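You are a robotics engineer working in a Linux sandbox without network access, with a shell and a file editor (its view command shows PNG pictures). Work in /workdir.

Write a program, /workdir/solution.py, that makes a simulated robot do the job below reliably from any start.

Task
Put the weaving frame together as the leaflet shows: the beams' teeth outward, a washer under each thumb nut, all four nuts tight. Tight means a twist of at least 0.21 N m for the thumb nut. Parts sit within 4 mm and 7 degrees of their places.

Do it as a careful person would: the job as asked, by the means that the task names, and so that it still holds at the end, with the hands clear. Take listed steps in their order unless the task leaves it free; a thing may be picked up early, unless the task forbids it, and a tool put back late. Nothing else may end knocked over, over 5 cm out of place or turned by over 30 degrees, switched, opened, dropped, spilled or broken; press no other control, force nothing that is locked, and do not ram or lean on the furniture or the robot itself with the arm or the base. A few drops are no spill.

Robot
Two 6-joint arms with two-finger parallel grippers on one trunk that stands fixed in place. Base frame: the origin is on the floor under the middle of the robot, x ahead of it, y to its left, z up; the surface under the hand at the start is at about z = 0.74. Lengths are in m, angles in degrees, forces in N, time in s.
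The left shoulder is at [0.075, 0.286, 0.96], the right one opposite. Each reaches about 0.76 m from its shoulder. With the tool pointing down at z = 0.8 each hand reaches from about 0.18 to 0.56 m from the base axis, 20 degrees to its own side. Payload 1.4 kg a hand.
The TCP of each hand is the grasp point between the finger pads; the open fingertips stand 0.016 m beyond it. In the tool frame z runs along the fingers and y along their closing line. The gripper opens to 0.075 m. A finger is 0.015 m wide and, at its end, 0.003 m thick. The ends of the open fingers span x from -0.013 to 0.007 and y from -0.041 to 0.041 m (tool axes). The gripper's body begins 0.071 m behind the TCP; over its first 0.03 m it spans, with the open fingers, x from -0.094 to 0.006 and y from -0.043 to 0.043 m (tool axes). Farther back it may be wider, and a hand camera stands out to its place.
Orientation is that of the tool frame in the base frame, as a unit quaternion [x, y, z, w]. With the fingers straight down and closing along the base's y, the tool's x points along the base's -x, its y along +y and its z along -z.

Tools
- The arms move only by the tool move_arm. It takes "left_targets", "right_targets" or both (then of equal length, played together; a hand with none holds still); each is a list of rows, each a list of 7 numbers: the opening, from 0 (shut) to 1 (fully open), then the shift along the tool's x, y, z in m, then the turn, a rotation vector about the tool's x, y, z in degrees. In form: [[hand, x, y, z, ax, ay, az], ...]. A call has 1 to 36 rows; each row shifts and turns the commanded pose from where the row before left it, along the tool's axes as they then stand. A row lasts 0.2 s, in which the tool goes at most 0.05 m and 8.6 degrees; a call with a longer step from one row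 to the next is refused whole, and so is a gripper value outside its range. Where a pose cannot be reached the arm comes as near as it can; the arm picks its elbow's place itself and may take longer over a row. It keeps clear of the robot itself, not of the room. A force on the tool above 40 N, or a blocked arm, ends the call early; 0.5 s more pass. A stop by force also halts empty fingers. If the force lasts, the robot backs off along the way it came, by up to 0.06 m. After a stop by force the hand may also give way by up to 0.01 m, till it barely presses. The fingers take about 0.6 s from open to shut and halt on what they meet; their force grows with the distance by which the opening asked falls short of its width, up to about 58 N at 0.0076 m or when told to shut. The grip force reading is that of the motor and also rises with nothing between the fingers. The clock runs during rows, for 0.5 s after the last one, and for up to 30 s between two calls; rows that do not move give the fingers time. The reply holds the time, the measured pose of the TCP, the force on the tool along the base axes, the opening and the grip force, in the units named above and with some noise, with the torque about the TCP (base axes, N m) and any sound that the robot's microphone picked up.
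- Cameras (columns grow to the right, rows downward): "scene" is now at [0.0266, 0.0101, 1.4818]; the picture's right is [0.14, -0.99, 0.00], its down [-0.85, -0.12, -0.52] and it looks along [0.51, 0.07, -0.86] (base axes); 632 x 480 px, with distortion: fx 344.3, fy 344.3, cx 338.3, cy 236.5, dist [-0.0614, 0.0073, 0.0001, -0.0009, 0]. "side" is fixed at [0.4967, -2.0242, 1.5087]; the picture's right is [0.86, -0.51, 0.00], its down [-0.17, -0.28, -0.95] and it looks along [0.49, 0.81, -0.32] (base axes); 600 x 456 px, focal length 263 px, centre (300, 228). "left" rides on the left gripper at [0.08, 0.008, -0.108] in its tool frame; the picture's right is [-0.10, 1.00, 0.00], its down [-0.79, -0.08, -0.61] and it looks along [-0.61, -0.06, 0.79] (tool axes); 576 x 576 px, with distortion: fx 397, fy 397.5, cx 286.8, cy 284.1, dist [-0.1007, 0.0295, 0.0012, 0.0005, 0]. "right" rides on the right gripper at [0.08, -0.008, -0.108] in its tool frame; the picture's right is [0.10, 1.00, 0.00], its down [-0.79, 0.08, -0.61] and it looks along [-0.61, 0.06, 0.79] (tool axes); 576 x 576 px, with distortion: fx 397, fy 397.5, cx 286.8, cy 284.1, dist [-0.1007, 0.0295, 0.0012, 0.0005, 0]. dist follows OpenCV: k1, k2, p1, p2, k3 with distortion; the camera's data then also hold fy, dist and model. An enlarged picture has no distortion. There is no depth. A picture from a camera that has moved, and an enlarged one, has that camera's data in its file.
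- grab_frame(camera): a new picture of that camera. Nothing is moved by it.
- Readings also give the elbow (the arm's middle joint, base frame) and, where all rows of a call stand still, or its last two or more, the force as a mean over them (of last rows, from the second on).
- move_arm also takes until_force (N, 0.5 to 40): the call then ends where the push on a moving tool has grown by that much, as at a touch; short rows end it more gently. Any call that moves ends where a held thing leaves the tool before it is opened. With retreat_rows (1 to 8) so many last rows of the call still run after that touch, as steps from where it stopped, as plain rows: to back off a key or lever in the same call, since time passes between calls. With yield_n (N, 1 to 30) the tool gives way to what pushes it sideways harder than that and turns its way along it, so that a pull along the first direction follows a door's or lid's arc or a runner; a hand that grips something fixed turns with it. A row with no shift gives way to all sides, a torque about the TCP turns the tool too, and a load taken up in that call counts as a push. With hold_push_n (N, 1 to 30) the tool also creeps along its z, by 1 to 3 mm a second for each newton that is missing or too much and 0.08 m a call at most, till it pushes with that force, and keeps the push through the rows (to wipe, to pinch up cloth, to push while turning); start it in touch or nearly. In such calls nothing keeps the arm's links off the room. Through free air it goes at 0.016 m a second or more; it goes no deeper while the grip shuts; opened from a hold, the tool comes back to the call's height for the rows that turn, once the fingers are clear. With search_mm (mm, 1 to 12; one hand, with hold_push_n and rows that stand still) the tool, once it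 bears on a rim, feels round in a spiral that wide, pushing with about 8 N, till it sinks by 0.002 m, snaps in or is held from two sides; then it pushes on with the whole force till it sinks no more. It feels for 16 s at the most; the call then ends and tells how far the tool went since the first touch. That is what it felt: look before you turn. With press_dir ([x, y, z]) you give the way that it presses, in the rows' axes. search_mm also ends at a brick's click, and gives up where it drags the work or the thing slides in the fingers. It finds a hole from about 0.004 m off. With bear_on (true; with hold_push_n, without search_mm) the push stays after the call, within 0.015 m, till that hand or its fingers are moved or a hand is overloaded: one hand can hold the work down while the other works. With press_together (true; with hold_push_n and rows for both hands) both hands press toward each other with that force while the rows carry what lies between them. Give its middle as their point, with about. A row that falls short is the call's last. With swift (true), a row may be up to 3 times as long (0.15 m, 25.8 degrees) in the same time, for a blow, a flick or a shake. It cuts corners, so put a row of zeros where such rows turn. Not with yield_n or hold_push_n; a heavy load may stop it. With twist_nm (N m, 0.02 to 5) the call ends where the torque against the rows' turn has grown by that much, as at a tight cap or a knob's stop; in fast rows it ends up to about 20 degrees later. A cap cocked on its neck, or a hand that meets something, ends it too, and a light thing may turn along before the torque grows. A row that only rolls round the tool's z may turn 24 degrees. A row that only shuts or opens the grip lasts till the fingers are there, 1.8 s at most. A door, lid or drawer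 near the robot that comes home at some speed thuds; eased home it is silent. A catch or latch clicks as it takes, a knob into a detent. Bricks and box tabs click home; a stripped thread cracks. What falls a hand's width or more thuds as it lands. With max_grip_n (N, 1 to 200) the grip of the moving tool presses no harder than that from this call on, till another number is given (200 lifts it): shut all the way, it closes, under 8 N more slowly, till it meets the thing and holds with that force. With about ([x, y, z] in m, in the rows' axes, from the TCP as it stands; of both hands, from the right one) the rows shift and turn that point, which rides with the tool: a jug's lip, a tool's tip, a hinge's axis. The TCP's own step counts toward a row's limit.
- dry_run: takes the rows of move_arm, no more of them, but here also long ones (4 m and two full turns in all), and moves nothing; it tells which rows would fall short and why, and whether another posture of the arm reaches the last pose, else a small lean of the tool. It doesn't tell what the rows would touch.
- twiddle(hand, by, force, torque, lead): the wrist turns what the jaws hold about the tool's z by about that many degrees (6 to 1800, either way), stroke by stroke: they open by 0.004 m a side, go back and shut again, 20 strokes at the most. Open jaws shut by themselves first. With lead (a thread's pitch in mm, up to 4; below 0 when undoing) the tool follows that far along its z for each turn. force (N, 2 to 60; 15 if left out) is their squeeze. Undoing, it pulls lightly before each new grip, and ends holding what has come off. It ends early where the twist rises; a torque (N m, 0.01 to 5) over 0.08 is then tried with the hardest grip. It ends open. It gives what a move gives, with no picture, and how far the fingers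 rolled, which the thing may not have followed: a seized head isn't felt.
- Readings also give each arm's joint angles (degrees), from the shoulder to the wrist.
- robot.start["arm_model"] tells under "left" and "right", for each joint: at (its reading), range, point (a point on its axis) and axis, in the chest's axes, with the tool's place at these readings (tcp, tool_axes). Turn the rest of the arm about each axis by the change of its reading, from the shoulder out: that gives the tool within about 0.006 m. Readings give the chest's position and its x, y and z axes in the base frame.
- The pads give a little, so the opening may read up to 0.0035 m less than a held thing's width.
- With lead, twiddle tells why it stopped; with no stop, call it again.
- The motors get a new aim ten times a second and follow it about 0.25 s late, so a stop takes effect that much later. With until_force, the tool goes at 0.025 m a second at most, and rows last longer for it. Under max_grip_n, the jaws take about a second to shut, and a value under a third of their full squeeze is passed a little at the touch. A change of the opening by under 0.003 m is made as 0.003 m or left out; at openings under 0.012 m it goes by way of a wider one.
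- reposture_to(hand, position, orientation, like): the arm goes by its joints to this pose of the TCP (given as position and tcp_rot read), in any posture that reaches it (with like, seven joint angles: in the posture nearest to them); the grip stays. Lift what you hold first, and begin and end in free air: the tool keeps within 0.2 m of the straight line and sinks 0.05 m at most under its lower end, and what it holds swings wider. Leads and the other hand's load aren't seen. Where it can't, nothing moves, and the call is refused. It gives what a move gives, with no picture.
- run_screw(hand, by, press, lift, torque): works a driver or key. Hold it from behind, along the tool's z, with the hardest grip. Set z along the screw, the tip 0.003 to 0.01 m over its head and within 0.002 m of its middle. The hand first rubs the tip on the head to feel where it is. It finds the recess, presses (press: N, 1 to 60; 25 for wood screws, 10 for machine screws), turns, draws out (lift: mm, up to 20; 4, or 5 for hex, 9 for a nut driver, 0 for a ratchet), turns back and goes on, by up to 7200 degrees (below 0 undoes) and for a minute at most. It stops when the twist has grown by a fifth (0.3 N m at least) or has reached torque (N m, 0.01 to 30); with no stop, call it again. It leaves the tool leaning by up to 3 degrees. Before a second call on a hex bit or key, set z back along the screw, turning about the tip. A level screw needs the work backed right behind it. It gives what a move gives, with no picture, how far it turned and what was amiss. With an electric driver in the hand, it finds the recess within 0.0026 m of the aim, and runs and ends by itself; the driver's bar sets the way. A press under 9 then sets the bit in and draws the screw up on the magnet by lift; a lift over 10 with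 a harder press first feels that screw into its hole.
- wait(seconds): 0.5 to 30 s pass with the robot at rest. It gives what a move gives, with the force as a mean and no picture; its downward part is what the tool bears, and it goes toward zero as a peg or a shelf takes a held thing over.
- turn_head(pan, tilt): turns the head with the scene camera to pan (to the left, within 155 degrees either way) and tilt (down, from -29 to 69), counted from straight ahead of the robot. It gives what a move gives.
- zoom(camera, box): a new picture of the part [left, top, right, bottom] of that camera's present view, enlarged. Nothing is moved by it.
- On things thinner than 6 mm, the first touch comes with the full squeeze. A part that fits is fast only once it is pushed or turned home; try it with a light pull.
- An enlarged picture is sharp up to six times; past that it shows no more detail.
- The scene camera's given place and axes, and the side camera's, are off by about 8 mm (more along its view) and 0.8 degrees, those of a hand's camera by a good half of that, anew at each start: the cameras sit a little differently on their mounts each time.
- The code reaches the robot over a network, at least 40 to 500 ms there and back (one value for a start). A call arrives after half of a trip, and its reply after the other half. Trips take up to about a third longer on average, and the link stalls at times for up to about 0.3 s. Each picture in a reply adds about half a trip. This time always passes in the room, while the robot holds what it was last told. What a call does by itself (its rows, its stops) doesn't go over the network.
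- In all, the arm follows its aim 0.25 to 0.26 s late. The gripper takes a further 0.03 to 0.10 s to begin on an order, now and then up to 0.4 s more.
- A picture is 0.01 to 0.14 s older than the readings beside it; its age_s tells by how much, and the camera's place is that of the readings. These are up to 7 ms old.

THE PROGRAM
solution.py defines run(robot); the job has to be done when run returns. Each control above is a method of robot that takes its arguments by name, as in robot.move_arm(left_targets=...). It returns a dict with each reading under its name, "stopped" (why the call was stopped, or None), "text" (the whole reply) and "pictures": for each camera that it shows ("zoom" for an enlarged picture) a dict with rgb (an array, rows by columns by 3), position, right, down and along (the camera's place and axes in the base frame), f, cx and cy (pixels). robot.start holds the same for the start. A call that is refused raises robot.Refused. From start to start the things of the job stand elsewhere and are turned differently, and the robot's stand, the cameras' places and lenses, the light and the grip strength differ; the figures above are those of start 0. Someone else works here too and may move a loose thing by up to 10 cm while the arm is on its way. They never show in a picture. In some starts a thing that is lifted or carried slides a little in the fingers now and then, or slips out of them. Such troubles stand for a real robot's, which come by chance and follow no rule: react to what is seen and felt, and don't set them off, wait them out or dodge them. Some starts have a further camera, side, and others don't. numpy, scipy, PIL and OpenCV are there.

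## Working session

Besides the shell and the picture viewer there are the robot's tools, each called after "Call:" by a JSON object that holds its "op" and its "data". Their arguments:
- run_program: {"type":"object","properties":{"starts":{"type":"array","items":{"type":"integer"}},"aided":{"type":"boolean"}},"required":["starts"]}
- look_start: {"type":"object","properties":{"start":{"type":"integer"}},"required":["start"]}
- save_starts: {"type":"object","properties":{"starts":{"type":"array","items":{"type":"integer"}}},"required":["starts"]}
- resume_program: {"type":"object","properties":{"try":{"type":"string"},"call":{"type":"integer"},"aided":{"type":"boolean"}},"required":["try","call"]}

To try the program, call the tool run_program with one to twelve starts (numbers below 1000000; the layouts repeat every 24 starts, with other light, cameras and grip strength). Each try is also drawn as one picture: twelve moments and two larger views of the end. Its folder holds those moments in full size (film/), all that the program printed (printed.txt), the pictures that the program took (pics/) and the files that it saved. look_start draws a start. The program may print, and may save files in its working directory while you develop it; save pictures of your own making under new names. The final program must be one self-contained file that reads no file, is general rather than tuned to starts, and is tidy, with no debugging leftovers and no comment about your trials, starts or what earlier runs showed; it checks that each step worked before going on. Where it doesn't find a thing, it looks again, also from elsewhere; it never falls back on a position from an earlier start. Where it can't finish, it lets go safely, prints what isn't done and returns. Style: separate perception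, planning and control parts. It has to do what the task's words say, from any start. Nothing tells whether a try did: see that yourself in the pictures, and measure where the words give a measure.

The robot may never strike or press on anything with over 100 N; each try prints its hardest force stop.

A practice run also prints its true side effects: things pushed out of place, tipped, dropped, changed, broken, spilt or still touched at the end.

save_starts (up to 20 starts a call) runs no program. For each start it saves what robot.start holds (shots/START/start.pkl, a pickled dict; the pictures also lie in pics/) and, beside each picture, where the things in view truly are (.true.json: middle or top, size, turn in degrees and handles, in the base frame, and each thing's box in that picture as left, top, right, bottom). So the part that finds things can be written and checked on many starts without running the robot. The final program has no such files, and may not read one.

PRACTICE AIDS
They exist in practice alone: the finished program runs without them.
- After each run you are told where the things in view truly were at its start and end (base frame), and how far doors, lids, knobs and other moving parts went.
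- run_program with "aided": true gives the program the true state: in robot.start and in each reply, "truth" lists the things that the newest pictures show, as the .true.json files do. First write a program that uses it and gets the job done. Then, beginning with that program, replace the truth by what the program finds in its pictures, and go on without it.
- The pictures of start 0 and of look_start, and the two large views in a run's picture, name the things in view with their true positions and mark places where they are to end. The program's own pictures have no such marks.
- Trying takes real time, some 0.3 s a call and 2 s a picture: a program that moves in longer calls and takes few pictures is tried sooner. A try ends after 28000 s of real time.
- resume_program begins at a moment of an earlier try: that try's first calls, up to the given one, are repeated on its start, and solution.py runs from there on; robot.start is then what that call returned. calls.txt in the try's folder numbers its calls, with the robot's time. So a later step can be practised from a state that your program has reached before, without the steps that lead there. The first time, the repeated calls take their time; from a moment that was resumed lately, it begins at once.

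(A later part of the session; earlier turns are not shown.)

```bash
cd /workdir; cat src/50_planning.py
```

```text
# ======================================================================================
# Planning: grasps, stopovers for regrasping, and paths
# ======================================================================================
SPARE = 5 * MM   # between each open finger and a part


@functools.lru_cache(maxsize=None)
def hand_points(opening_mm):
    """Points all over the hand, in the tool frame: those of the fingers' ends, and the rest."""
    def cover(solid, spacing):
        axes = [np.linspace(a, b, int((b - a) / spacing) + 2) for a, b in zip(solid.corners.min(0), solid.corners.max(0))]
        grid = np.stack(np.meshgrid(*axes), -1).reshape(-1, 3)
        return grid[np.abs(solid.distance(grid) + spacing / 2) <= spacing / 2 + 1e-6]

    solids = gripper_shape(opening_mm).solids
    ends = [(a + (b - a) * share) for solid in solids[:2] for tip, neck in [solid.corners.reshape(2, 4, 3)]
            for side in (0, 1) for across in np.linspace(0, 1, 5) for share in (0, 0.08, 0.17, 0.28, 0.42, 0.6, 0.8)
            for a, b in [[face[side] + (face[side + 2] - face[side]) * across for face in (tip, neck)]]]
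    camera = [(82 + x, y, -113 + z) for x in (-15, 0, 15) for y in (-22, 0, 22) for z in (-15, 0, 15)]
    camera += [(x, 0, -108) for x in range(10, 70, 10)]
    rest = [cover(solid, 0.009) for solid in solids[2:4]] + [cover(solid, 0.018) for solid in solids[4:]]
    return np.array(ends), np.concatenate(rest + [s.corners for s in solids[2:]] + [np.array(camera) * MM])


def placed(poses, points):
    """Points (m, 3) of a frame, for each of its poses (n, 4, 4)."""
    return points @ poses[:, :3, :3].transpose(0, 2, 1) + poses[:, None, :3, 3]


def way_out(tool):
    """The direction in which a hand leaves a grasp: upward, between its fingers."""
    return unit(EZ - tool[:3, 1] * tool[2, 1])


class Move:
    """One carry: an arm takes a part with a grasp, to one of its places or else to a stopover."""

    def __init__(self, cost, arm, part, grasp, spin, place=None, stopover=None):
        self.cost, self.arm, self.part, self.place, self.stopover = cost, arm, part, place, stopover
        self.grasp, self.width = part.kind.spins[spin] @ part.kind.grasps[grasp], part.kind.widths[grasp]


class Slide:
    """One straight slide of a part over the top, with the fingertips hooked behind it; `hook` is in its frame."""
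    OPENING = 12 * MM

    def __init__(self, arm, part, hook, shift):
        self.arm, self.part, self.hook, self.shift = arm, part, hook, shift


def cost_of(move):
    return np.inf if move is None else move.cost


class Planner:
    """Plans for one part, among everything else on the bench."""
    REGRASP = 6.0   # the cost of a stopover

    def __init__(self, scene, arms, part, ignoring=(), adding=()):
        self.scene, self.arms, self.part, self.kind = scene, arms, part, part.kind
        self.others = [other for other in scene.loose() if other is not part and other not in ignoring]
        self.terrain = scene.terrain([part, *ignoring]).with_bodies(adding)
        self.tight, self.roomy, self.wide = (self.terrain.grown(m * MM) for m in (1.5, 4.5, 7.5))

    def costs(self, arm, tools, widths):
        """What each tool pose costs an arm: infinite if it is out of reach or the hand would hit something."""
        widths = np.broadcast_to(widths, len(tools))
        lean = np.degrees(np.arccos(np.clip(-tools[:, 2, 2], -1, 1)))
        slant = np.degrees(np.arcsin(np.minimum(np.abs(tools[:, 2, 1]), 1)))
        costs = np.where((lean < 57) & (slant < 36), (lean / 28) ** 2 + (slant / 16) ** 2, np.inf)
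        live = np.flatnonzero(np.isfinite(costs))
        above = tools[live]
        above[:, 2, 3] += 0.06
        margin = np.minimum(arm.linkage.margin(tools[live]), arm.linkage.margin(above) + 2)
        costs[live] += np.where(margin > 5, np.maximum(16 - margin, 0) / 5, np.inf)
        for miss in arm.misses:
            alike = np.einsum("nij,ij->n", tools[:, :3, :3], miss[:3, :3]) > 2.98
            costs += 2.0 * (alike & (np.linalg.norm(tools[:, :3, 3] - miss[:3, 3], axis=1) < 0.06))
        for width in np.unique(widths):
            live = np.flatnonzero(np.isfinite(costs) & (widths == width))
            ends, rest = hand_points(round((width + 2 * SPARE) / MM))
            ends = placed(tools[live], np.r_[ends, hand_points(round(width / MM))[0]])
            fits = self.tight.clearance(ends) > 0.3 * MM
            costs[live] += np.where(fits, 1.5 * (self.roomy.clearance(ends) < 0.3 * MM), np.inf)
            live = live[fits]
            room = self.wide.clearance(placed(tools[live], rest))
            sight = placed(tools[live], np.linspace((0.015, 0, -0.008), arm.mount[:3, 3], 24))
            costs[live] += np.where(room > 3 * MM, np.maximum(1 - room / 0.012, 0), np.inf)
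            costs[live] += 2.0 * (self.terrain.clearance(sight) < 0)
        return costs

    def options(self, poses):
        """For the part at each pose: the cost of each grasp for each arm (pose, arm, grasp), and its best spin."""
        kind = self.kind
        tools = np.array(poses)[:, None, None] @ kind.spins[:, None] @ kind.grasps
        widths = np.broadcast_to(kind.widths, tools.shape[:3]).ravel()
        costs = np.stack([self.costs(arm, tools.reshape(-1, 4, 4), widths).reshape(tools.shape[:3])
                          for arm in self.arms], 1)
        return costs.min(2) + kind.costs, costs.argmin(2)

    def covered(self):
        """Whether something lies over the part."""
        inner = self.terrain.grown(-Terrain.CELL)
        return any((inner.heights[tuple(cells.T)] > top + 2 * MM).sum() > 3
                   for cells, _, top in Terrain.columns(self.kind.shape, self.part.pose)
                   if len(cells) and top.max() > self.part.middle[2])

    def stopovers(self, near, count=9):
        """Poses in which the part can lie free on the board, near a point, and a cost for each."""
        flat = (np.abs(self.terrain.heights - BOARD_TOP) < 0.3 * MM).astype(np.uint8)
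        free = cv2.distanceTransform((self.terrain.heights < BOARD_TOP + MM).astype(np.uint8), cv2.DIST_L2, 3) * Terrain.CELL
        inland = cv2.distanceTransform(flat, cv2.DIST_L2, 3) * Terrain.CELL
        cells = np.argwhere((inland > 0.02) & (free > 0.026))[::23]
        spots = cells * Terrain.CELL + Terrain.CORNER
        penalty = 2 * np.maximum(1 - np.minimum(free, inland + 0.015)[tuple(cells.T)] / 0.05, 0)
        penalty += 3 * np.linalg.norm(spots - near, axis=1)
        chosen = []
        for i in np.argsort(penalty):
            if len(chosen) < count and all(np.linalg.norm(spots[i] - spots[j]) > 0.05 for j in chosen):
                chosen.append(i)
        poses, costs = [], []
        for rest in self.kind.rests[:3]:
            for yaw in self.kind.headings(rest, 30):
                pose = self.scene.board.pose @ turn(EZ, yaw) @ rest
                pose = shifted(pose, np.r_[(0.4, 0) - apply(pose, self.kind.shape.centre)[:2], 0])
                under = Terrain.underside(self.kind.shape, pose)[::3]
                for i in chosen:
                    shift = np.r_[spots[i] - (0.4, 0), 0]
                    on_board = self.terrain.height(under + shift) > BOARD_TOP - MM
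                    if self.wide.height(under + shift).max() < BOARD_TOP + MM and on_board.mean() > 0.9:
                        poses.append(shifted(pose, shift))
                        costs.append(penalty[i] + 1.0 * (rest is not self.kind.rests[0]))
        return poses, np.array(costs)

    def place_free(self, place):
        """Whether no loose part lies in the way of a place."""
        goal = self.scene.place_pose(self.kind, place)
        return Terrain().with_bodies(self.others).clearance(Terrain.underside(self.kind.shape, goal)) > 0

    def to_place(self, places):
        """The first move of the cheapest way to one of these places, or None."""
        places = [place for place in places if self.place_free(place)]
        if not places or self.covered():
            return None
        (start,), (spins,) = self.options([self.part.pose])
        goals = self.options([shifted(self.scene.place_pose(self.kind, place), EZ * self.kind.drop / 2) for place in places])[0]

        def move(totals, **where):
            index, arm, grasp = np.unravel_index(totals.argmin(), totals.shape)
            where = {name: choices[index] for name, choices in where.items()}
            return Move(totals.min(), self.arms[arm], self.part, grasp, spins[arm, grasp], **where)

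        best = move(start + goals, place=places)
        if best.cost > self.REGRASP + 1 and np.isfinite(start).any():
            poses, extra = self.stopovers((self.scene.base.middle[0] - 0.08, 0.0))
            if poses:
                stops = self.options(poses)[0].astype(np.float32)
                onward = (stops + goals.min(0)).min((1, 2)) + extra + self.REGRASP
                second = (stops + onward[:, None, None]).min(0)
                onward = np.minimum(onward, (stops + second).min((1, 2)) + extra + self.REGRASP)
                best = min(best, move(start + stops + onward[:, None, None], stopover=poses), key=lambda m: m.cost)
        return best if np.isfinite(best.cost) else None

    def aside(self, spots):
        """The cheapest move that takes the part away from some spots and from the frame, or None."""
        poses, extra = self.stopovers(self.part.middle[:2] - (0.12, 0), 16)
        if self.covered() or not poses:
            return None
        middles = placed(np.array(poses), self.kind.shape.centre[None])[:, 0]
        distances = np.linalg.norm(middles[:, None] - np.r_[spots, [self.part.middle]], axis=2).min(1)
        outside = (np.abs(apply(inverse(self.scene.base.pose), middles)[:, :2]) - (0.088, 0.13)).max(1)
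        extra = extra + np.where(distances > 0.05, 0.3 / distances, np.inf) + 50 * np.maximum(0.07 - outside, 0)
        (start,), (spins,) = self.options([self.part.pose])
        totals = start + self.options(poses)[0] + extra[:, None, None]
        index, arm, grasp = np.unravel_index(totals.argmin(), totals.shape)
        move = Move(totals.min(), self.arms[arm], self.part, grasp, spins[arm, grasp], stopover=poses[index])
        return move if np.isfinite(move.cost) else None

    def sliding(self):
        """The first leg of a slide toward where the part can be taken, or None.

        A part swivels before the fingertips, so it may pass where it seems a little too wide.
        """
        part, cell = self.part, 0.01
        shifts = level_grid(np.eye(4), 20 * cell, 20 * cell, cell)
        swept = Terrain.underside(self.kind.shape, part.pose)[::5] + shifts[:, :, None]
        drops = self.terrain.grown(-6 * MM).clearance(swept)
        effort = 0.25 + 1.0 * (self.terrain.clearance(swept) < -2 * MM) + 0.3 * (self.wide.clearance(swept) < -2 * MM)
        effort[(drops < -3 * MM) | (shifts[..., 0] + part.middle[0] < self.scene.board.pose[0, 3] - 0.13)] = np.inf
        taking, tried = np.full(effort.shape, np.inf), np.isfinite(effort) & (np.indices(effort.shape) % 2 == 0).all(0)
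        ends = [shifted(part.pose, shift - EZ * max(drop, 0)) for shift, drop in zip(shifts[tried], drops[tried])]
        taking[tried] = 2 * self.options(ends)[0].min((1, 2)) if ends else np.inf
        left = taking
        for _ in range(50):
            left = np.minimum(taking, minimum_filter(left, 3) + effort)
        legs = []
        for end in np.argwhere(np.isfinite(left)):
            length = np.linalg.norm(end - 20)
            if 1.5 < length < 13:
                passed = np.round(np.linspace((20, 20), end, 2 * int(length))[2:]).astype(int)
                legs.append((left[tuple(end)] + 0.7 * length * effort[tuple(passed.T)].mean(), shifts[tuple(end)]))
        best = (np.inf, None)
        for total, shift in sorted(legs, key=lambda leg: leg[0])[:0 if self.covered() else 120:3]:
            if total < best[0] - 3:
                tools, widths = self.hooks(unit(shift)), Slide.OPENING - 2 * SPARE
                for arm in self.arms:
                    costs = total + 3 * np.abs(tools[:, :3, 1] @ unit(shift)) + np.max(
                        [self.costs(arm, frame(shift * share) @ tools, widths) for share in (0, 0.33, 0.67, 1)], 0)
                    if costs.min() < best[0]:
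                        best = (costs.min(), Slide(arm, part, inverse(part.pose) @ tools[costs.argmin()], shift))
        return best[1]

    def hooks(self, direction):
        """Tool poses with the fingertips just behind the part, for a slide in some direction."""
        part, ends = self.part, hand_points(round(Slide.OPENING / MM))[0]
        tools = np.concatenate([spin @ turn(EX, slant) @ touches(LEANS[2:])
                                for spin in about(EZ, 15) for slant in (-24, -12, 0, 12, 24)])
        height = 0.75 * part.middle[2] + 0.25 * apply(part.pose, self.kind.shape.corners)[:, 2].max()
        tools[:, :3, 3] += np.r_[part.middle[:2], height] - EZ * placed(tools, ends)[..., 2].min(1)[:, None]
        outline, touching = Terrain().with_bodies([part]).grown(3 * MM), np.arange(len(tools))
        while len(touching := touching[outline.clearance(placed(tools[touching], ends)) < -0.1 * MM]):
            tools[touching, :3, 3] -= direction * 1.5 * MM
        return tools

    def setting_down(self, arm, goals, width):
        """For the part as it sits in a hand: the cheapest of the poses that look like one of the goals, or None."""
        poses = (np.array(goals)[:, None] @ self.kind.spins).reshape(-1, 4, 4)
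        tools = poses @ inverse(arm.load.local)
        tools[:, 2, 3] += 1.5 * MM + self.kind.drop
        costs = self.costs(arm, tools, width)
        return poses[costs.argmin()] if np.isfinite(costs.min()) else None


def next_move(scene, arms, kind):
    """The next carry toward filling a kind's places, if need be one that clears the way; None if there is none.

    Far places come first: a hand leans over the near ones to reach them.
    """
    places = scene.vacant(kind)
    places = [place for place in places if kind.places[place][0, 3] > max(kind.places[p][0, 3] for p in places) - MM]

    def cheapest(parts, ignoring=()):
        moves = [Planner(scene, arms, part, ignoring).to_place(places) for part in parts]
        return min(filter(None, moves), key=cost_of, default=None)

    best = cheapest(scene.loose(kind))
    ideal = cheapest(scene.loose(kind), scene.loose()) if cost_of(best) > Planner.REGRASP else best
    if cost_of(ideal) + Planner.REGRASP >= cost_of(best):
        return best
    spots = np.array([ideal.part.middle] + [scene.place_pose(kind, place)[:3, 3] for place in places])
    distances = {other: other.kind.shape.distance(apply(inverse(other.pose), spots)).min() for other in scene.loose()}
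    near = sorted((other for other in distances if other is not ideal.part and distances[other] < 0.16), key=distances.get)
    gains = {other: cost_of(cheapest([ideal.part], [other])) for other in near}
    for other in sorted(near, key=lambda other: round(min(gains[other], 99))):
        move = Planner(scene, arms, other).aside(spots) if best is None or gains[other] + Planner.REGRASP < best.cost else None
        if move:
            return move
    return best


def first_of(moves):
    return next(filter(None, moves), None)


def fetching(scene, arms, parts):
    """A slide that brings one of some parts, which no hand can take where it lies, toward where it can."""
    planners = (Planner(scene, arms, part) for part in parts)
    return first_of(planner.sliding() for planner in planners if not np.isfinite(planner.options([planner.part.pose])[0]).any())


def making_room(scene, arms):
    """A move for a loose block or nut that lies where the beams and nuts are going to shut it in, or None."""
    coming = [Body(kind, scene.place_pose(kind, place)) for kind in (BEAM, NUT) for place in scene.vacant(kind)]
    spots = np.array([body.middle for body in coming])
    for part in scene.loose(BLOCK) + scene.loose(NUT):
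        if np.linalg.norm(spots - part.middle, axis=1).min() < 0.085:
            now = Planner(scene, arms, part)
            before, after = (planner.options([part.pose])[0].min() for planner in (now, Planner(scene, arms, part, (), coming)))
            if after > min(before + 3, 99) and (move := now.aside(spots) or now.sliding()):
                return move
    return None


def room_between(arm, tools, partner_tools):
    """For each of an arm's tool poses, how far it stays from the other arm in all the poses of that one."""
    spheres = np.array([(0, 0, 0, 28), (-18, 0, -30, 38), (-45, 0, -82, 66), (40, 0, -108, 28), (82, 0, -113, 33),
                        (-44, 0, -150, 52)]) * MM

    def centres(arm, tools):
        joints = arm.linkage.solve(tools)[1]
        forearm = [joints[:, 2] + (joints[:, 3] - joints[:, 2]) * share for share in (0, 0.33, 0.67, 1)]
        return np.concatenate([placed(tools, spheres[:, :3]), np.stack(forearm + [joints[:, 4]], 1)], 1)

    radii = np.r_[spheres[:, 3], [0.055] * 5]
    apart = np.linalg.norm(centres(arm, tools)[:, None, :, None] - centres(arm.partner, partner_tools)[:, None], axis=-1)
    return (apart - radii - radii[:, None]).min((1, 2, 3))


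class Turning:
    """How a nut is run down: one arm turns it in strokes, while the other one presses on the base."""
    SPOTS = [(x, y, 36) for x in (-45, 0, 45) for y in (-110, 110)] + [(x, y, 20) for x in (-75, 75) for y in (-65, 0, 70)]

    def __init__(self, scene, arms, nut):
        planner, stud = Planner(scene, arms, nut), scene.place_pose(NUT, nut.place)
        headings = np.array(about(EZ, 15))
        grasps = headings @ NUT.grasps[:len(LEANS), None]
        holds = np.concatenate([at(*spot) @ spin @ touches((0, 15, 30, 42)) for spot in self.SPOTS for spin in headings[::2]])
        levers = np.linalg.norm(holds[:, :2, 3] - NUT.places[nut.place][:2, 3], axis=1)
        self.cost = np.inf
        for arm in arms:
            tools, presses = stud @ grasps, scene.base.pose @ at(z=3) @ holds
            costs = planner.costs(arm, tools.reshape(-1, 4, 4), NUT.widths[0])
            holding = planner.costs(arm.partner, presses, 0.0) + (0.15 / levers) ** 2
            usable = np.flatnonzero(np.isfinite(holding) & (levers > 0.07))
            strokes = []
            for span, slowness in ((120, 0), (90, 0.5), (60, 1.5), (30, 5)):
                covered = (np.arange(len(headings))[:, None] - np.arange(span // 15 + 1)) % len(headings)
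                worst = costs.reshape(tools.shape[:2])[:, covered].max(2) + slowness
                strokes += [(worst[lean, first], span, lean, covered[first]) for lean, first in np.argwhere(np.isfinite(worst))]
            for cost, span, lean, covered in sorted(strokes, key=lambda stroke: stroke[0])[:12 if len(usable) else 0]:
                room = room_between(arm.partner, presses[usable], tools[lean, covered])
                totals = cost + holding[usable] + np.where(room > 0.02, np.maximum(0.07 - room, 0) / 0.015, np.inf)
                if totals.min() < self.cost:
                    self.cost, self.arm, self.span = totals.min(), arm, span
                    self.grasp, self.hold = grasps[lean, covered[0]], holds[usable[totals.argmin()]]


def path(arm, goal, terrain):
    """True tool poses that lead an arm to a goal, as low as the terrain allows; None if there is no way."""
    linkage, start = arm.linkage, arm.pose
    points = np.concatenate(hand_points(round(arm.grip / MM)))
    if arm.load is not None:
        points = np.r_[points, apply(inverse(start), Terrain.underside(arm.load.kind.shape, arm.load.pose)[::7])]
    first, last = linkage.angles(start), linkage.angles(goal)
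    drawn_in = [np.r_[angles[0], 10, 100, 68, 0, angles[5]] for angles in (first, (first + last) / 2, last)]
    for widened, vias in itertools.product(map(terrain.grown, (0.012, 0.006)), ([], drawn_in[1:2], drawn_in[::2])):
        poses = [start]
        for a, b in itertools.pairwise([first, *vias, last]):
            steps = int(np.abs(b - a).max() / 3.5) + 1
            poses += [linkage.pose(a + (b - a) * (i + 1) / steps) for i in range(steps)]
        poses = np.array(poses)
        lift = np.maximum(0.012 - widened.clearance(placed(poses, points)), 0)
        reach = np.arange(len(poses))
        poses[:, 2, 3] += np.array([lift[np.abs(reach - i) <= 3].max() for i in reach])
        room = room_between(arm, poses, arm.partner.pose[None])
        if (lift.max() < 0.13 and linkage.margin(poses).min() > min(0, linkage.margin(start)[0] - 1)
                and room.min() > min(0.01, room[0] - 0.005)):
            return [poses[0], *poses, poses[-1], goal]
    return None
```

```bash
cd /workdir; cat src/60_control.py src/65_handling.py
```

```text
# ======================================================================================
# Control: the arms
# ======================================================================================
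FULL_OPENING = 0.075


class Arm:
    """One arm. Its poses are true ones; the calibration turns them into what the robot is told."""

    def __init__(self, robot, side):
        self.robot, self.side, start = robot, side, robot.start
        self.linkage = Linkage(start["arm_model"][side], np.array(start["chest position"], float))
        self.calibration = Calibration(self.linkage)
        self.grip = FULL_OPENING   # the opening that is asked for
        self.load = self.view = self.partner = None
        self.misses = []           # poses at which something has gone wrong
        self.note(start)
        self.aim = self.reading    # the reading that the present command gives on average
        self.lens = Picture(start["pictures"][side])
        self.mount = inverse(self.reading) @ self.lens.read_pose

    def note(self, reply):
        position, quaternion = reply[f"{self.side}_position"], reply[f"{self.side}_tcp_rot"]
        self.reading = frame(position, Rotation.from_quat(quaternion).as_matrix())
        self.opening, self.stopped = reply[f"{self.side}_opening"], reply["stopped"]
        self.twist = reply[f"{self.side}_wrist_torque"][2]
        self.calibration.follow(self.reading)
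        self.bend = np.zeros(6)   # by which a touch is seen to hold the tool off its calibrated pose

    @property
    def pose(self):
        return nudged(self.calibration.estimate()[0], self.bend)

    @property
    def shape(self):
        return gripper_shape(round(self.opening / MM * 2) / 2)

    def rows(self, poses, step, degrees):
        """Moves the aim on through true poses; returns the rows for that, none longer than the step and turn."""
        rows = []
        for reading in self.calibration.readings_for(poses):
            distance, angle = gap(self.aim, reading)
            count = int(max(distance / step, angle / degrees)) + 1
            for a, b in itertools.pairwise(between(self.aim, reading, i / count) for i in range(count + 1)):
                change = inverse(a) @ b
                turning = np.degrees(rot_vector(change[:3, :3]))
                rows.append([self.grip / FULL_OPENING, *change[:3, 3].tolist(), *turning.tolist()])
            self.aim = reading
        return rows

    def grip_row(self, opening):
        self.grip = min(opening, FULL_OPENING)
        return [self.grip / FULL_OPENING, 0, 0, 0, 0, 0, 0]

    def play(self, rows, trust, **options):
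        """The joints come to rest a little off at random, so only a share of a miss is trusted to recur."""
        for first in range(0, len(rows), 36):
            reply = self.robot.move_arm(**{f"{self.side}_targets": rows[first:first + 36]}, **options)
            self.note(reply)
            if self.stopped:   # which sets the commands of both arms to where they are
                self.partner.note(reply)
                self.aim, self.partner.aim = self.reading, self.partner.reading
                return
        self.aim = between(self.aim, self.reading, trust)

    def follow(self, poses, step=0.03, degrees=7.5, trust=0.55, **options):
        self.play(self.rows(poses, step, degrees), trust, **options)

    def glide(self, goal, within=None, step=0.012, **options):
        """Moves straight to a pose; with `within`, it then corrects itself until the readings are that near."""
        self.follow([goal], step, **options)
        for _ in range(0 if within is None or self.stopped else 6):
            distance, angle = gap(self.pose, goal)
            if distance < within and angle < 0.6:
                break
            self.follow([goal], trust=0.35)

    def press(self, goal, step=0.002, **options):
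        """Moves toward a pose that a touch may keep it from."""
        self.follow([goal], step, trust=0, **options)

    def travel(self, goal, terrain):
        poses = path(self, goal, terrain)
        if poses is None:
            raise Setback(f"the {self.side} hand has no free way")
        self.follow(poses, trust=0.8)
        if self.stopped or gap(self.pose, goal)[0] > 0.015:
            raise Setback(f"the {self.side} hand did not get there ({self.stopped})")

    def set_grip(self, opening, force=None):
        if force is None:
            self.play([self.grip_row(opening)], 0)
        else:
            self.play([self.grip_row(opening)] * 2, 0, max_grip_n=force)
# ======================================================================================
# Control: taking, setting down and seating parts
# ======================================================================================
class Hands:
    """Carries out moves, checking each stage by eye."""
    GRIP = 45       # N
    SINK = 2 * MM   # by which the fingertips feel for what a washer lies on, so as to get its whole edge

    def __init__(self, scene, arms, eyes):
        self.scene, self.arms, self.eyes = scene, arms, eyes

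    def park(self, arm):
        """Swings an arm out to its side, clear of the other arm and of the scene camera's view."""
        side = 1 if arm.side == "left" else -1
        goal = frame((0.12, 0.51 * side, 1.0), turn(EZ, 60 * side)[:3, :3] @ DOWN)
        if gap(arm.pose, goal)[0] > 0.04:
            arm.travel(goal, self.scene.terrain())

    def bring(self, arm, goal):
        """Takes one arm to a pose, with the other one out of its way."""
        self.park(arm.partner)
        arm.travel(goal, self.scene.terrain())

    def calibrate(self, arm):
        """Finds where an arm's camera sits and how the arm errs, from a few views of the board."""
        side = 1 if arm.side == "left" else -1
        views = ((-70, 200, 130, 0, 0), (-60, 110, 110, 25, -30), (-20, 250, 115, 15, 35), (-90, 170, 100, -10, -50),
                 (-30, 160, 105, 30, 0))   # x, y, z (mm, board frame), lean and yaw (degrees)
        arm.calibration = Calibration(arm.linkage)
        arm.calibration.follow(arm.reading)
        arm.grip = FULL_OPENING
        for attempt in range(3):
            shots = []
            for x, y, z, lean, yaw in views:
                spot = apply(self.scene.board.pose, np.array([x - 15 * attempt, y * side, z]) * MM)
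                bearing = heading(spot - arm.linkage.swivel)
                lean += 25 * (np.linalg.norm((spot - arm.linkage.swivel)[:2]) > 0.42 and lean < 15)
                axes = turn(EZ, bearing) @ turn(EY, -lean) @ turn(EZ, yaw * side - bearing / 2)
                self.bring(arm, frame(spot, axes[:3, :3] @ DOWN))
                shots.append((arm.reading, Picture(self.eyes.picture(arm.side))))
            mount = finger_mount([picture for _, picture in shots], arm.mount)
            if mount is not None:
                arm.mount = mount
                for reading, picture in shots:
                    arm.calibration.follow(reading)
                    self.eyes.go_over(arm, picture)
                return
        raise Setback(f"the {arm.side} hand's fingertips do not show")

    def carry(self, move):
        if isinstance(move, Slide):
            self.slide(move)
        elif self.take(move):
            if move.place is None:
                self.set_down(move.arm, [move.stopover], move.width)
            else:
                self.seat(move.arm, move.place, move.width)

    def come_over(self, arm, part, local, rise):
        """Brings a hand over a part and looks; returns whether that lies as it was planned for."""
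        planned = part.pose
        self.bring(arm, shifted(planned @ local, rise))
        mark = self.eyes.look(arm, part)
        if mark < (LIKELY if part.level else SURE):
            if not self.eyes.find_again(arm, part) and mark < STILL_THERE:
                raise Setback(f"a {part.kind.name} is not where it was")
            part.local = part.kind.nearest(part.pose, planned, flats=part.kind is NUT)
        distance, angle = gap(planned @ local, part.pose @ local)
        return distance < 5 * MM and angle < 6 and not self.scene.seat(part)

    def slide(self, move):
        arm, part = move.arm, move.part
        arm.grip = Slide.OPENING
        if not self.come_over(arm, part, move.hook, EZ * 0.035):
            return
        behind = part.pose @ move.hook
        arm.glide(shifted(behind, EZ * 0.012), 1.5 * MM)
        arm.glide(behind, step=0.004)
        arm.press(shifted(behind, move.shift + unit(move.shift) * 4 * MM), 0.005, until_force=18)
        part.put(shifted(part.pose, (arm.pose - behind)[:3, 3] * [1, 1, 0]))
        arm.follow([shifted(arm.pose, EZ * rise - unit(move.shift) * 4 * MM) for rise in (3 * MM, 0.04)], 0.008)
        self.eyes.look(arm)
        if not self.eyes.find_again(arm, part):
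            raise Setback(f"the {part.kind.name} has not come along")

    def take(self, move):
        """Takes up a part; returns False if it turns out to lie so that the move has to be planned anew."""
        arm, part = move.arm, move.part
        planned = part.pose @ move.grasp
        out = way_out(planned)
        top = apply(part.pose, part.kind.shape.corners)[:, 2].max()
        rise = max(top - apply(planned, hand_points(round(move.width / MM))[0])[:, 2].min(), 0) + 4 * MM
        arm.grip = min(move.width + 2 * SPARE, FULL_OPENING)
        if not self.come_over(arm, part, move.grasp, out * (rise + 0.025)):
            return False
        arm.glide(shifted(part.pose @ move.grasp, out * rise), 2 * MM)
        if self.eyes.look(arm, part) < STILL_THERE:
            raise Setback(f"the {part.kind.name} has gone from under the hand")
        sink = self.SINK * (part.kind is WASHER)
        for _ in range(4):
            arm.glide(shifted(part.pose @ move.grasp, EZ * sink), 0.9 * MM + sink / 4, 0.006)
            if sink:
                arm.press(shifted(part.pose @ move.grasp, -EZ * sink))
            self.eyes.look(arm, part, pressing=sink > 0)
            if gap(arm.pose, shifted(part.pose @ move.grasp, -EZ * sink * 0.7))[0] < 1.8 * MM:
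                break
        before = inverse(arm.pose) @ part.pose
        arm.set_grip(0, self.GRIP)
        if not -4.5 * MM < arm.opening - move.width < 2.5 * MM:
            raise Setback(f"the fingers did not close on the {part.kind.name} as they should")
        squared = turned_about(before, np.zeros(3), aligning((before @ move.grasp)[:3, 1], EY))
        part.carrier, part.local = arm, shifted(squared, -EY * (squared @ move.grasp)[1, 3])
        part.spread, part.place, arm.load = spread_of(0.5 if part.level else 1.5, 1.5 if part.level else 4), None, part
        arm.glide(shifted(arm.pose, out * (part.kind.entries[0] + 8 * MM)), step=0.008)
        self.check_load(arm)
        return True

    def check_load(self, arm, pressing=False):
        """Looks at the part in a hand and at what is under it. A washer may tip a little as it goes onto its stud."""
        part = arm.load
        least = 0 if pressing and part.kind is WASHER else STILL_THERE
        if arm.opening < 0.6 * part.kind.widths.min() or self.eyes.look(arm, part, pressing) < least:
            raise Setback(f"the {part.kind.name} is not in the fingers as it was")

    def hover(self, arm, goals, width, height):
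        """Brings a held part over the best of some goals; returns the pose that it is to take there."""
        goal = Planner(self.scene, self.arms, arm.load).setting_down(arm, goals, width)
        if goal is None:
            raise Setback(f"the {arm.load.kind.name} cannot be set down as it is held")
        self.bring(arm, shifted(goal, EZ * height) @ inverse(arm.load.local))
        self.check_load(arm)
        return goal

    def touching_down(self, arm, goal):
        """The tool pose that brings a held part to a goal, or as near above it as the fingertips allow."""
        tool = goal @ inverse(arm.load.local)
        room = self.scene.terrain().clearance(apply(tool, hand_points(round(arm.opening / MM))[0]))
        return shifted(tool, EZ * np.clip(-room, 0, arm.load.kind.drop))

    def set_down(self, arm, stopovers, width):
        part = arm.load
        goal = self.hover(arm, stopovers, width, 0.02)
        arm.glide(shifted(self.touching_down(arm, goal), EZ * 4 * MM))
        self.check_load(arm)
        arm.press(shifted(self.touching_down(arm, goal), -EZ * 0.5 * MM))
        self.let_go(arm, width)
        part.put(goal)
        part.level, part.spread = True, lying_spread(1.5, 3)
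        self.withdraw(arm, part)

    def let_go(self, arm, width):
        arm.load.set_loose()
        arm.load = None
        arm.set_grip(width + 2 * SPARE)

    def withdraw(self, arm, part):
        """Lifts the open fingers off a part; returns the part's mark as it is seen then."""
        top = apply(part.pose, part.kind.shape.corners)[:, 2].max()
        rise = max(top - apply(arm.pose, hand_points(round(arm.opening / MM))[0])[:, 2].min(), 0) + 0.012
        arm.glide(shifted(arm.pose, way_out(arm.pose) * rise), step=0.01)
        return self.eyes.look(arm, part)

    def enter(self, arm, local, entry):
        """Lowers a held part past the height at which it can catch on something; `local` is its place on the base.

        If it stops on the rim, it is led round in widening circles under light pressure until it drops in.
        """
        base, part = self.scene.base, arm.load

        def tool_at(height, aside=0.0):
            return shifted(base.pose @ local, EZ * height + aside) @ inverse(part.local)

        for _ in range(3):
            for _ in range(4):
                arm.glide(tool_at(entry + 3 * MM), step=0.006)
                self.check_load(arm)
                sideways, _, angle = offset_from(part.kind, part.pose, base.pose @ local)
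                if sideways < 0.9 * MM and angle < 1.5:
                    break
            aim = np.zeros(3)
            for radius in (0, 3 * MM, 4.5 * MM, 6 * MM):
                circle = [tool_at(entry - 4 * MM, aim + turn(EZ, bearing)[:3, 0] * radius) for bearing in range(0, 480, 40)]
                arm.follow(circle * (radius > 0) + [tool_at(entry - 5.5 * MM, aim)], max(radius * 0.7, MM), trust=0)
                self.check_load(arm, pressing=True)
                if offset_from(part.kind, part.pose, base.pose @ local)[1].max() < entry - 2.8 * MM:
                    return
                aim = np.clip(aim - 0.7 * (part.pose - base.pose @ local)[:3, 3] * [1, 1, 0], -4 * MM, 4 * MM)
        raise Setback(f"the {part.kind.name} does not go on")

    def seat(self, arm, place, width):
        """Lowers a held part onto its studs or into its socket."""
        scene, part = self.scene, arm.load
        kind = part.kind
        local = inverse(scene.base.pose) @ self.hover(arm, [scene.place_pose(kind, place)], width, kind.entries[0] + 0.02)
        for entry in kind.entries:
            self.enter(arm, local, entry)
        local = shifted(local, EZ * kind.thread)
        arm.press(self.touching_down(arm, scene.base.pose @ local), 0.003)
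        self.check_load(arm, pressing=True)
        self.let_go(arm, width)
        part.put(scene.base.pose @ local)
        part.level, part.spread = False, spread_of(1.2, math.degrees(1.2 * MM / kind.shape.radius))
        if self.withdraw(arm, part) < STILL_THERE or not scene.seat(part):
            raise Setback(f"the {kind.name} does not sit in its place")

    def put_away(self, arm):
        """Sets a hand's load down on a free spot, without counting on how it sits in the fingers."""
        part = arm.load
        arm.glide(shifted(arm.pose, EZ * 0.04), step=0.006)
        planner = Planner(self.scene, self.arms, part)
        spots = planner.stopovers(part.middle[:2])[0]
        goal = planner.setting_down(arm, spots, arm.opening) if spots else None
        if goal is not None:
            with contextlib.suppress(Setback):
                self.bring(arm, shifted(goal, EZ * 0.025) @ inverse(part.local))
        lowest = np.r_[Terrain.underside(part.kind.shape, part.pose), apply(arm.pose, hand_points(0)[0])]
        arm.press(shifted(arm.pose, -EZ * (planner.terrain.clearance(lowest) - MM)), 0.003)

    def clear(self):
        """Empties both hands, lifts them off whatever they touch, and parks them."""
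        for arm in self.arms:
            if arm.load is not None:
                if arm.opening > 0.6 * arm.load.kind.widths.min():
                    self.put_away(arm)
                self.let_go(arm, arm.opening)
            elif 3 * MM < arm.opening > arm.grip:
                arm.set_grip(arm.opening + 2 * SPARE)
            if arm.pose[2, 3] < BOARD_TOP + 0.08:
                arm.glide(shifted(arm.pose, way_out(arm.pose) * 0.045), step=0.008)
        for arm in sorted(self.arms, key=lambda arm: -arm.linkage.angles(arm.pose)[0] * np.sign(arm.linkage.swivel[1])):
            self.park(arm)

    def search(self):
        """Looks over the bench with the hands' cameras, until no part is missing."""
        scene = self.scene
        for y, x in itertools.product((-380, -230, -80, 80, 230, 380, -500, 500), (70, -70)):
            if not any(scene.missing(kind) for kind in STEPS):
                return
            spot = apply(scene.board.pose, np.array([x, y, 0]) * MM)
            arm = min(self.arms, key=lambda arm: np.linalg.norm(spot - arm.linkage.swivel))
            out = (spot - arm.linkage.swivel) * [1, 1, 0]
            axes = turn(EZ, heading(out)) @ turn(EY, -np.interp(np.linalg.norm(out), (0.35, 0.65), (-10, 25)))
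            spot = arm.linkage.swivel * [1, 1, 0] + unit(out) * min(np.linalg.norm(out) - 0.06, 0.5) + EZ * (BOARD_TOP + 0.13)
            with contextlib.suppress(Setback):
                self.bring(arm, frame(spot, axes[:3, :3] @ DOWN))
                self.eyes.look(arm)
                self.eyes.find_parts(self.eyes.finder(arm))
```

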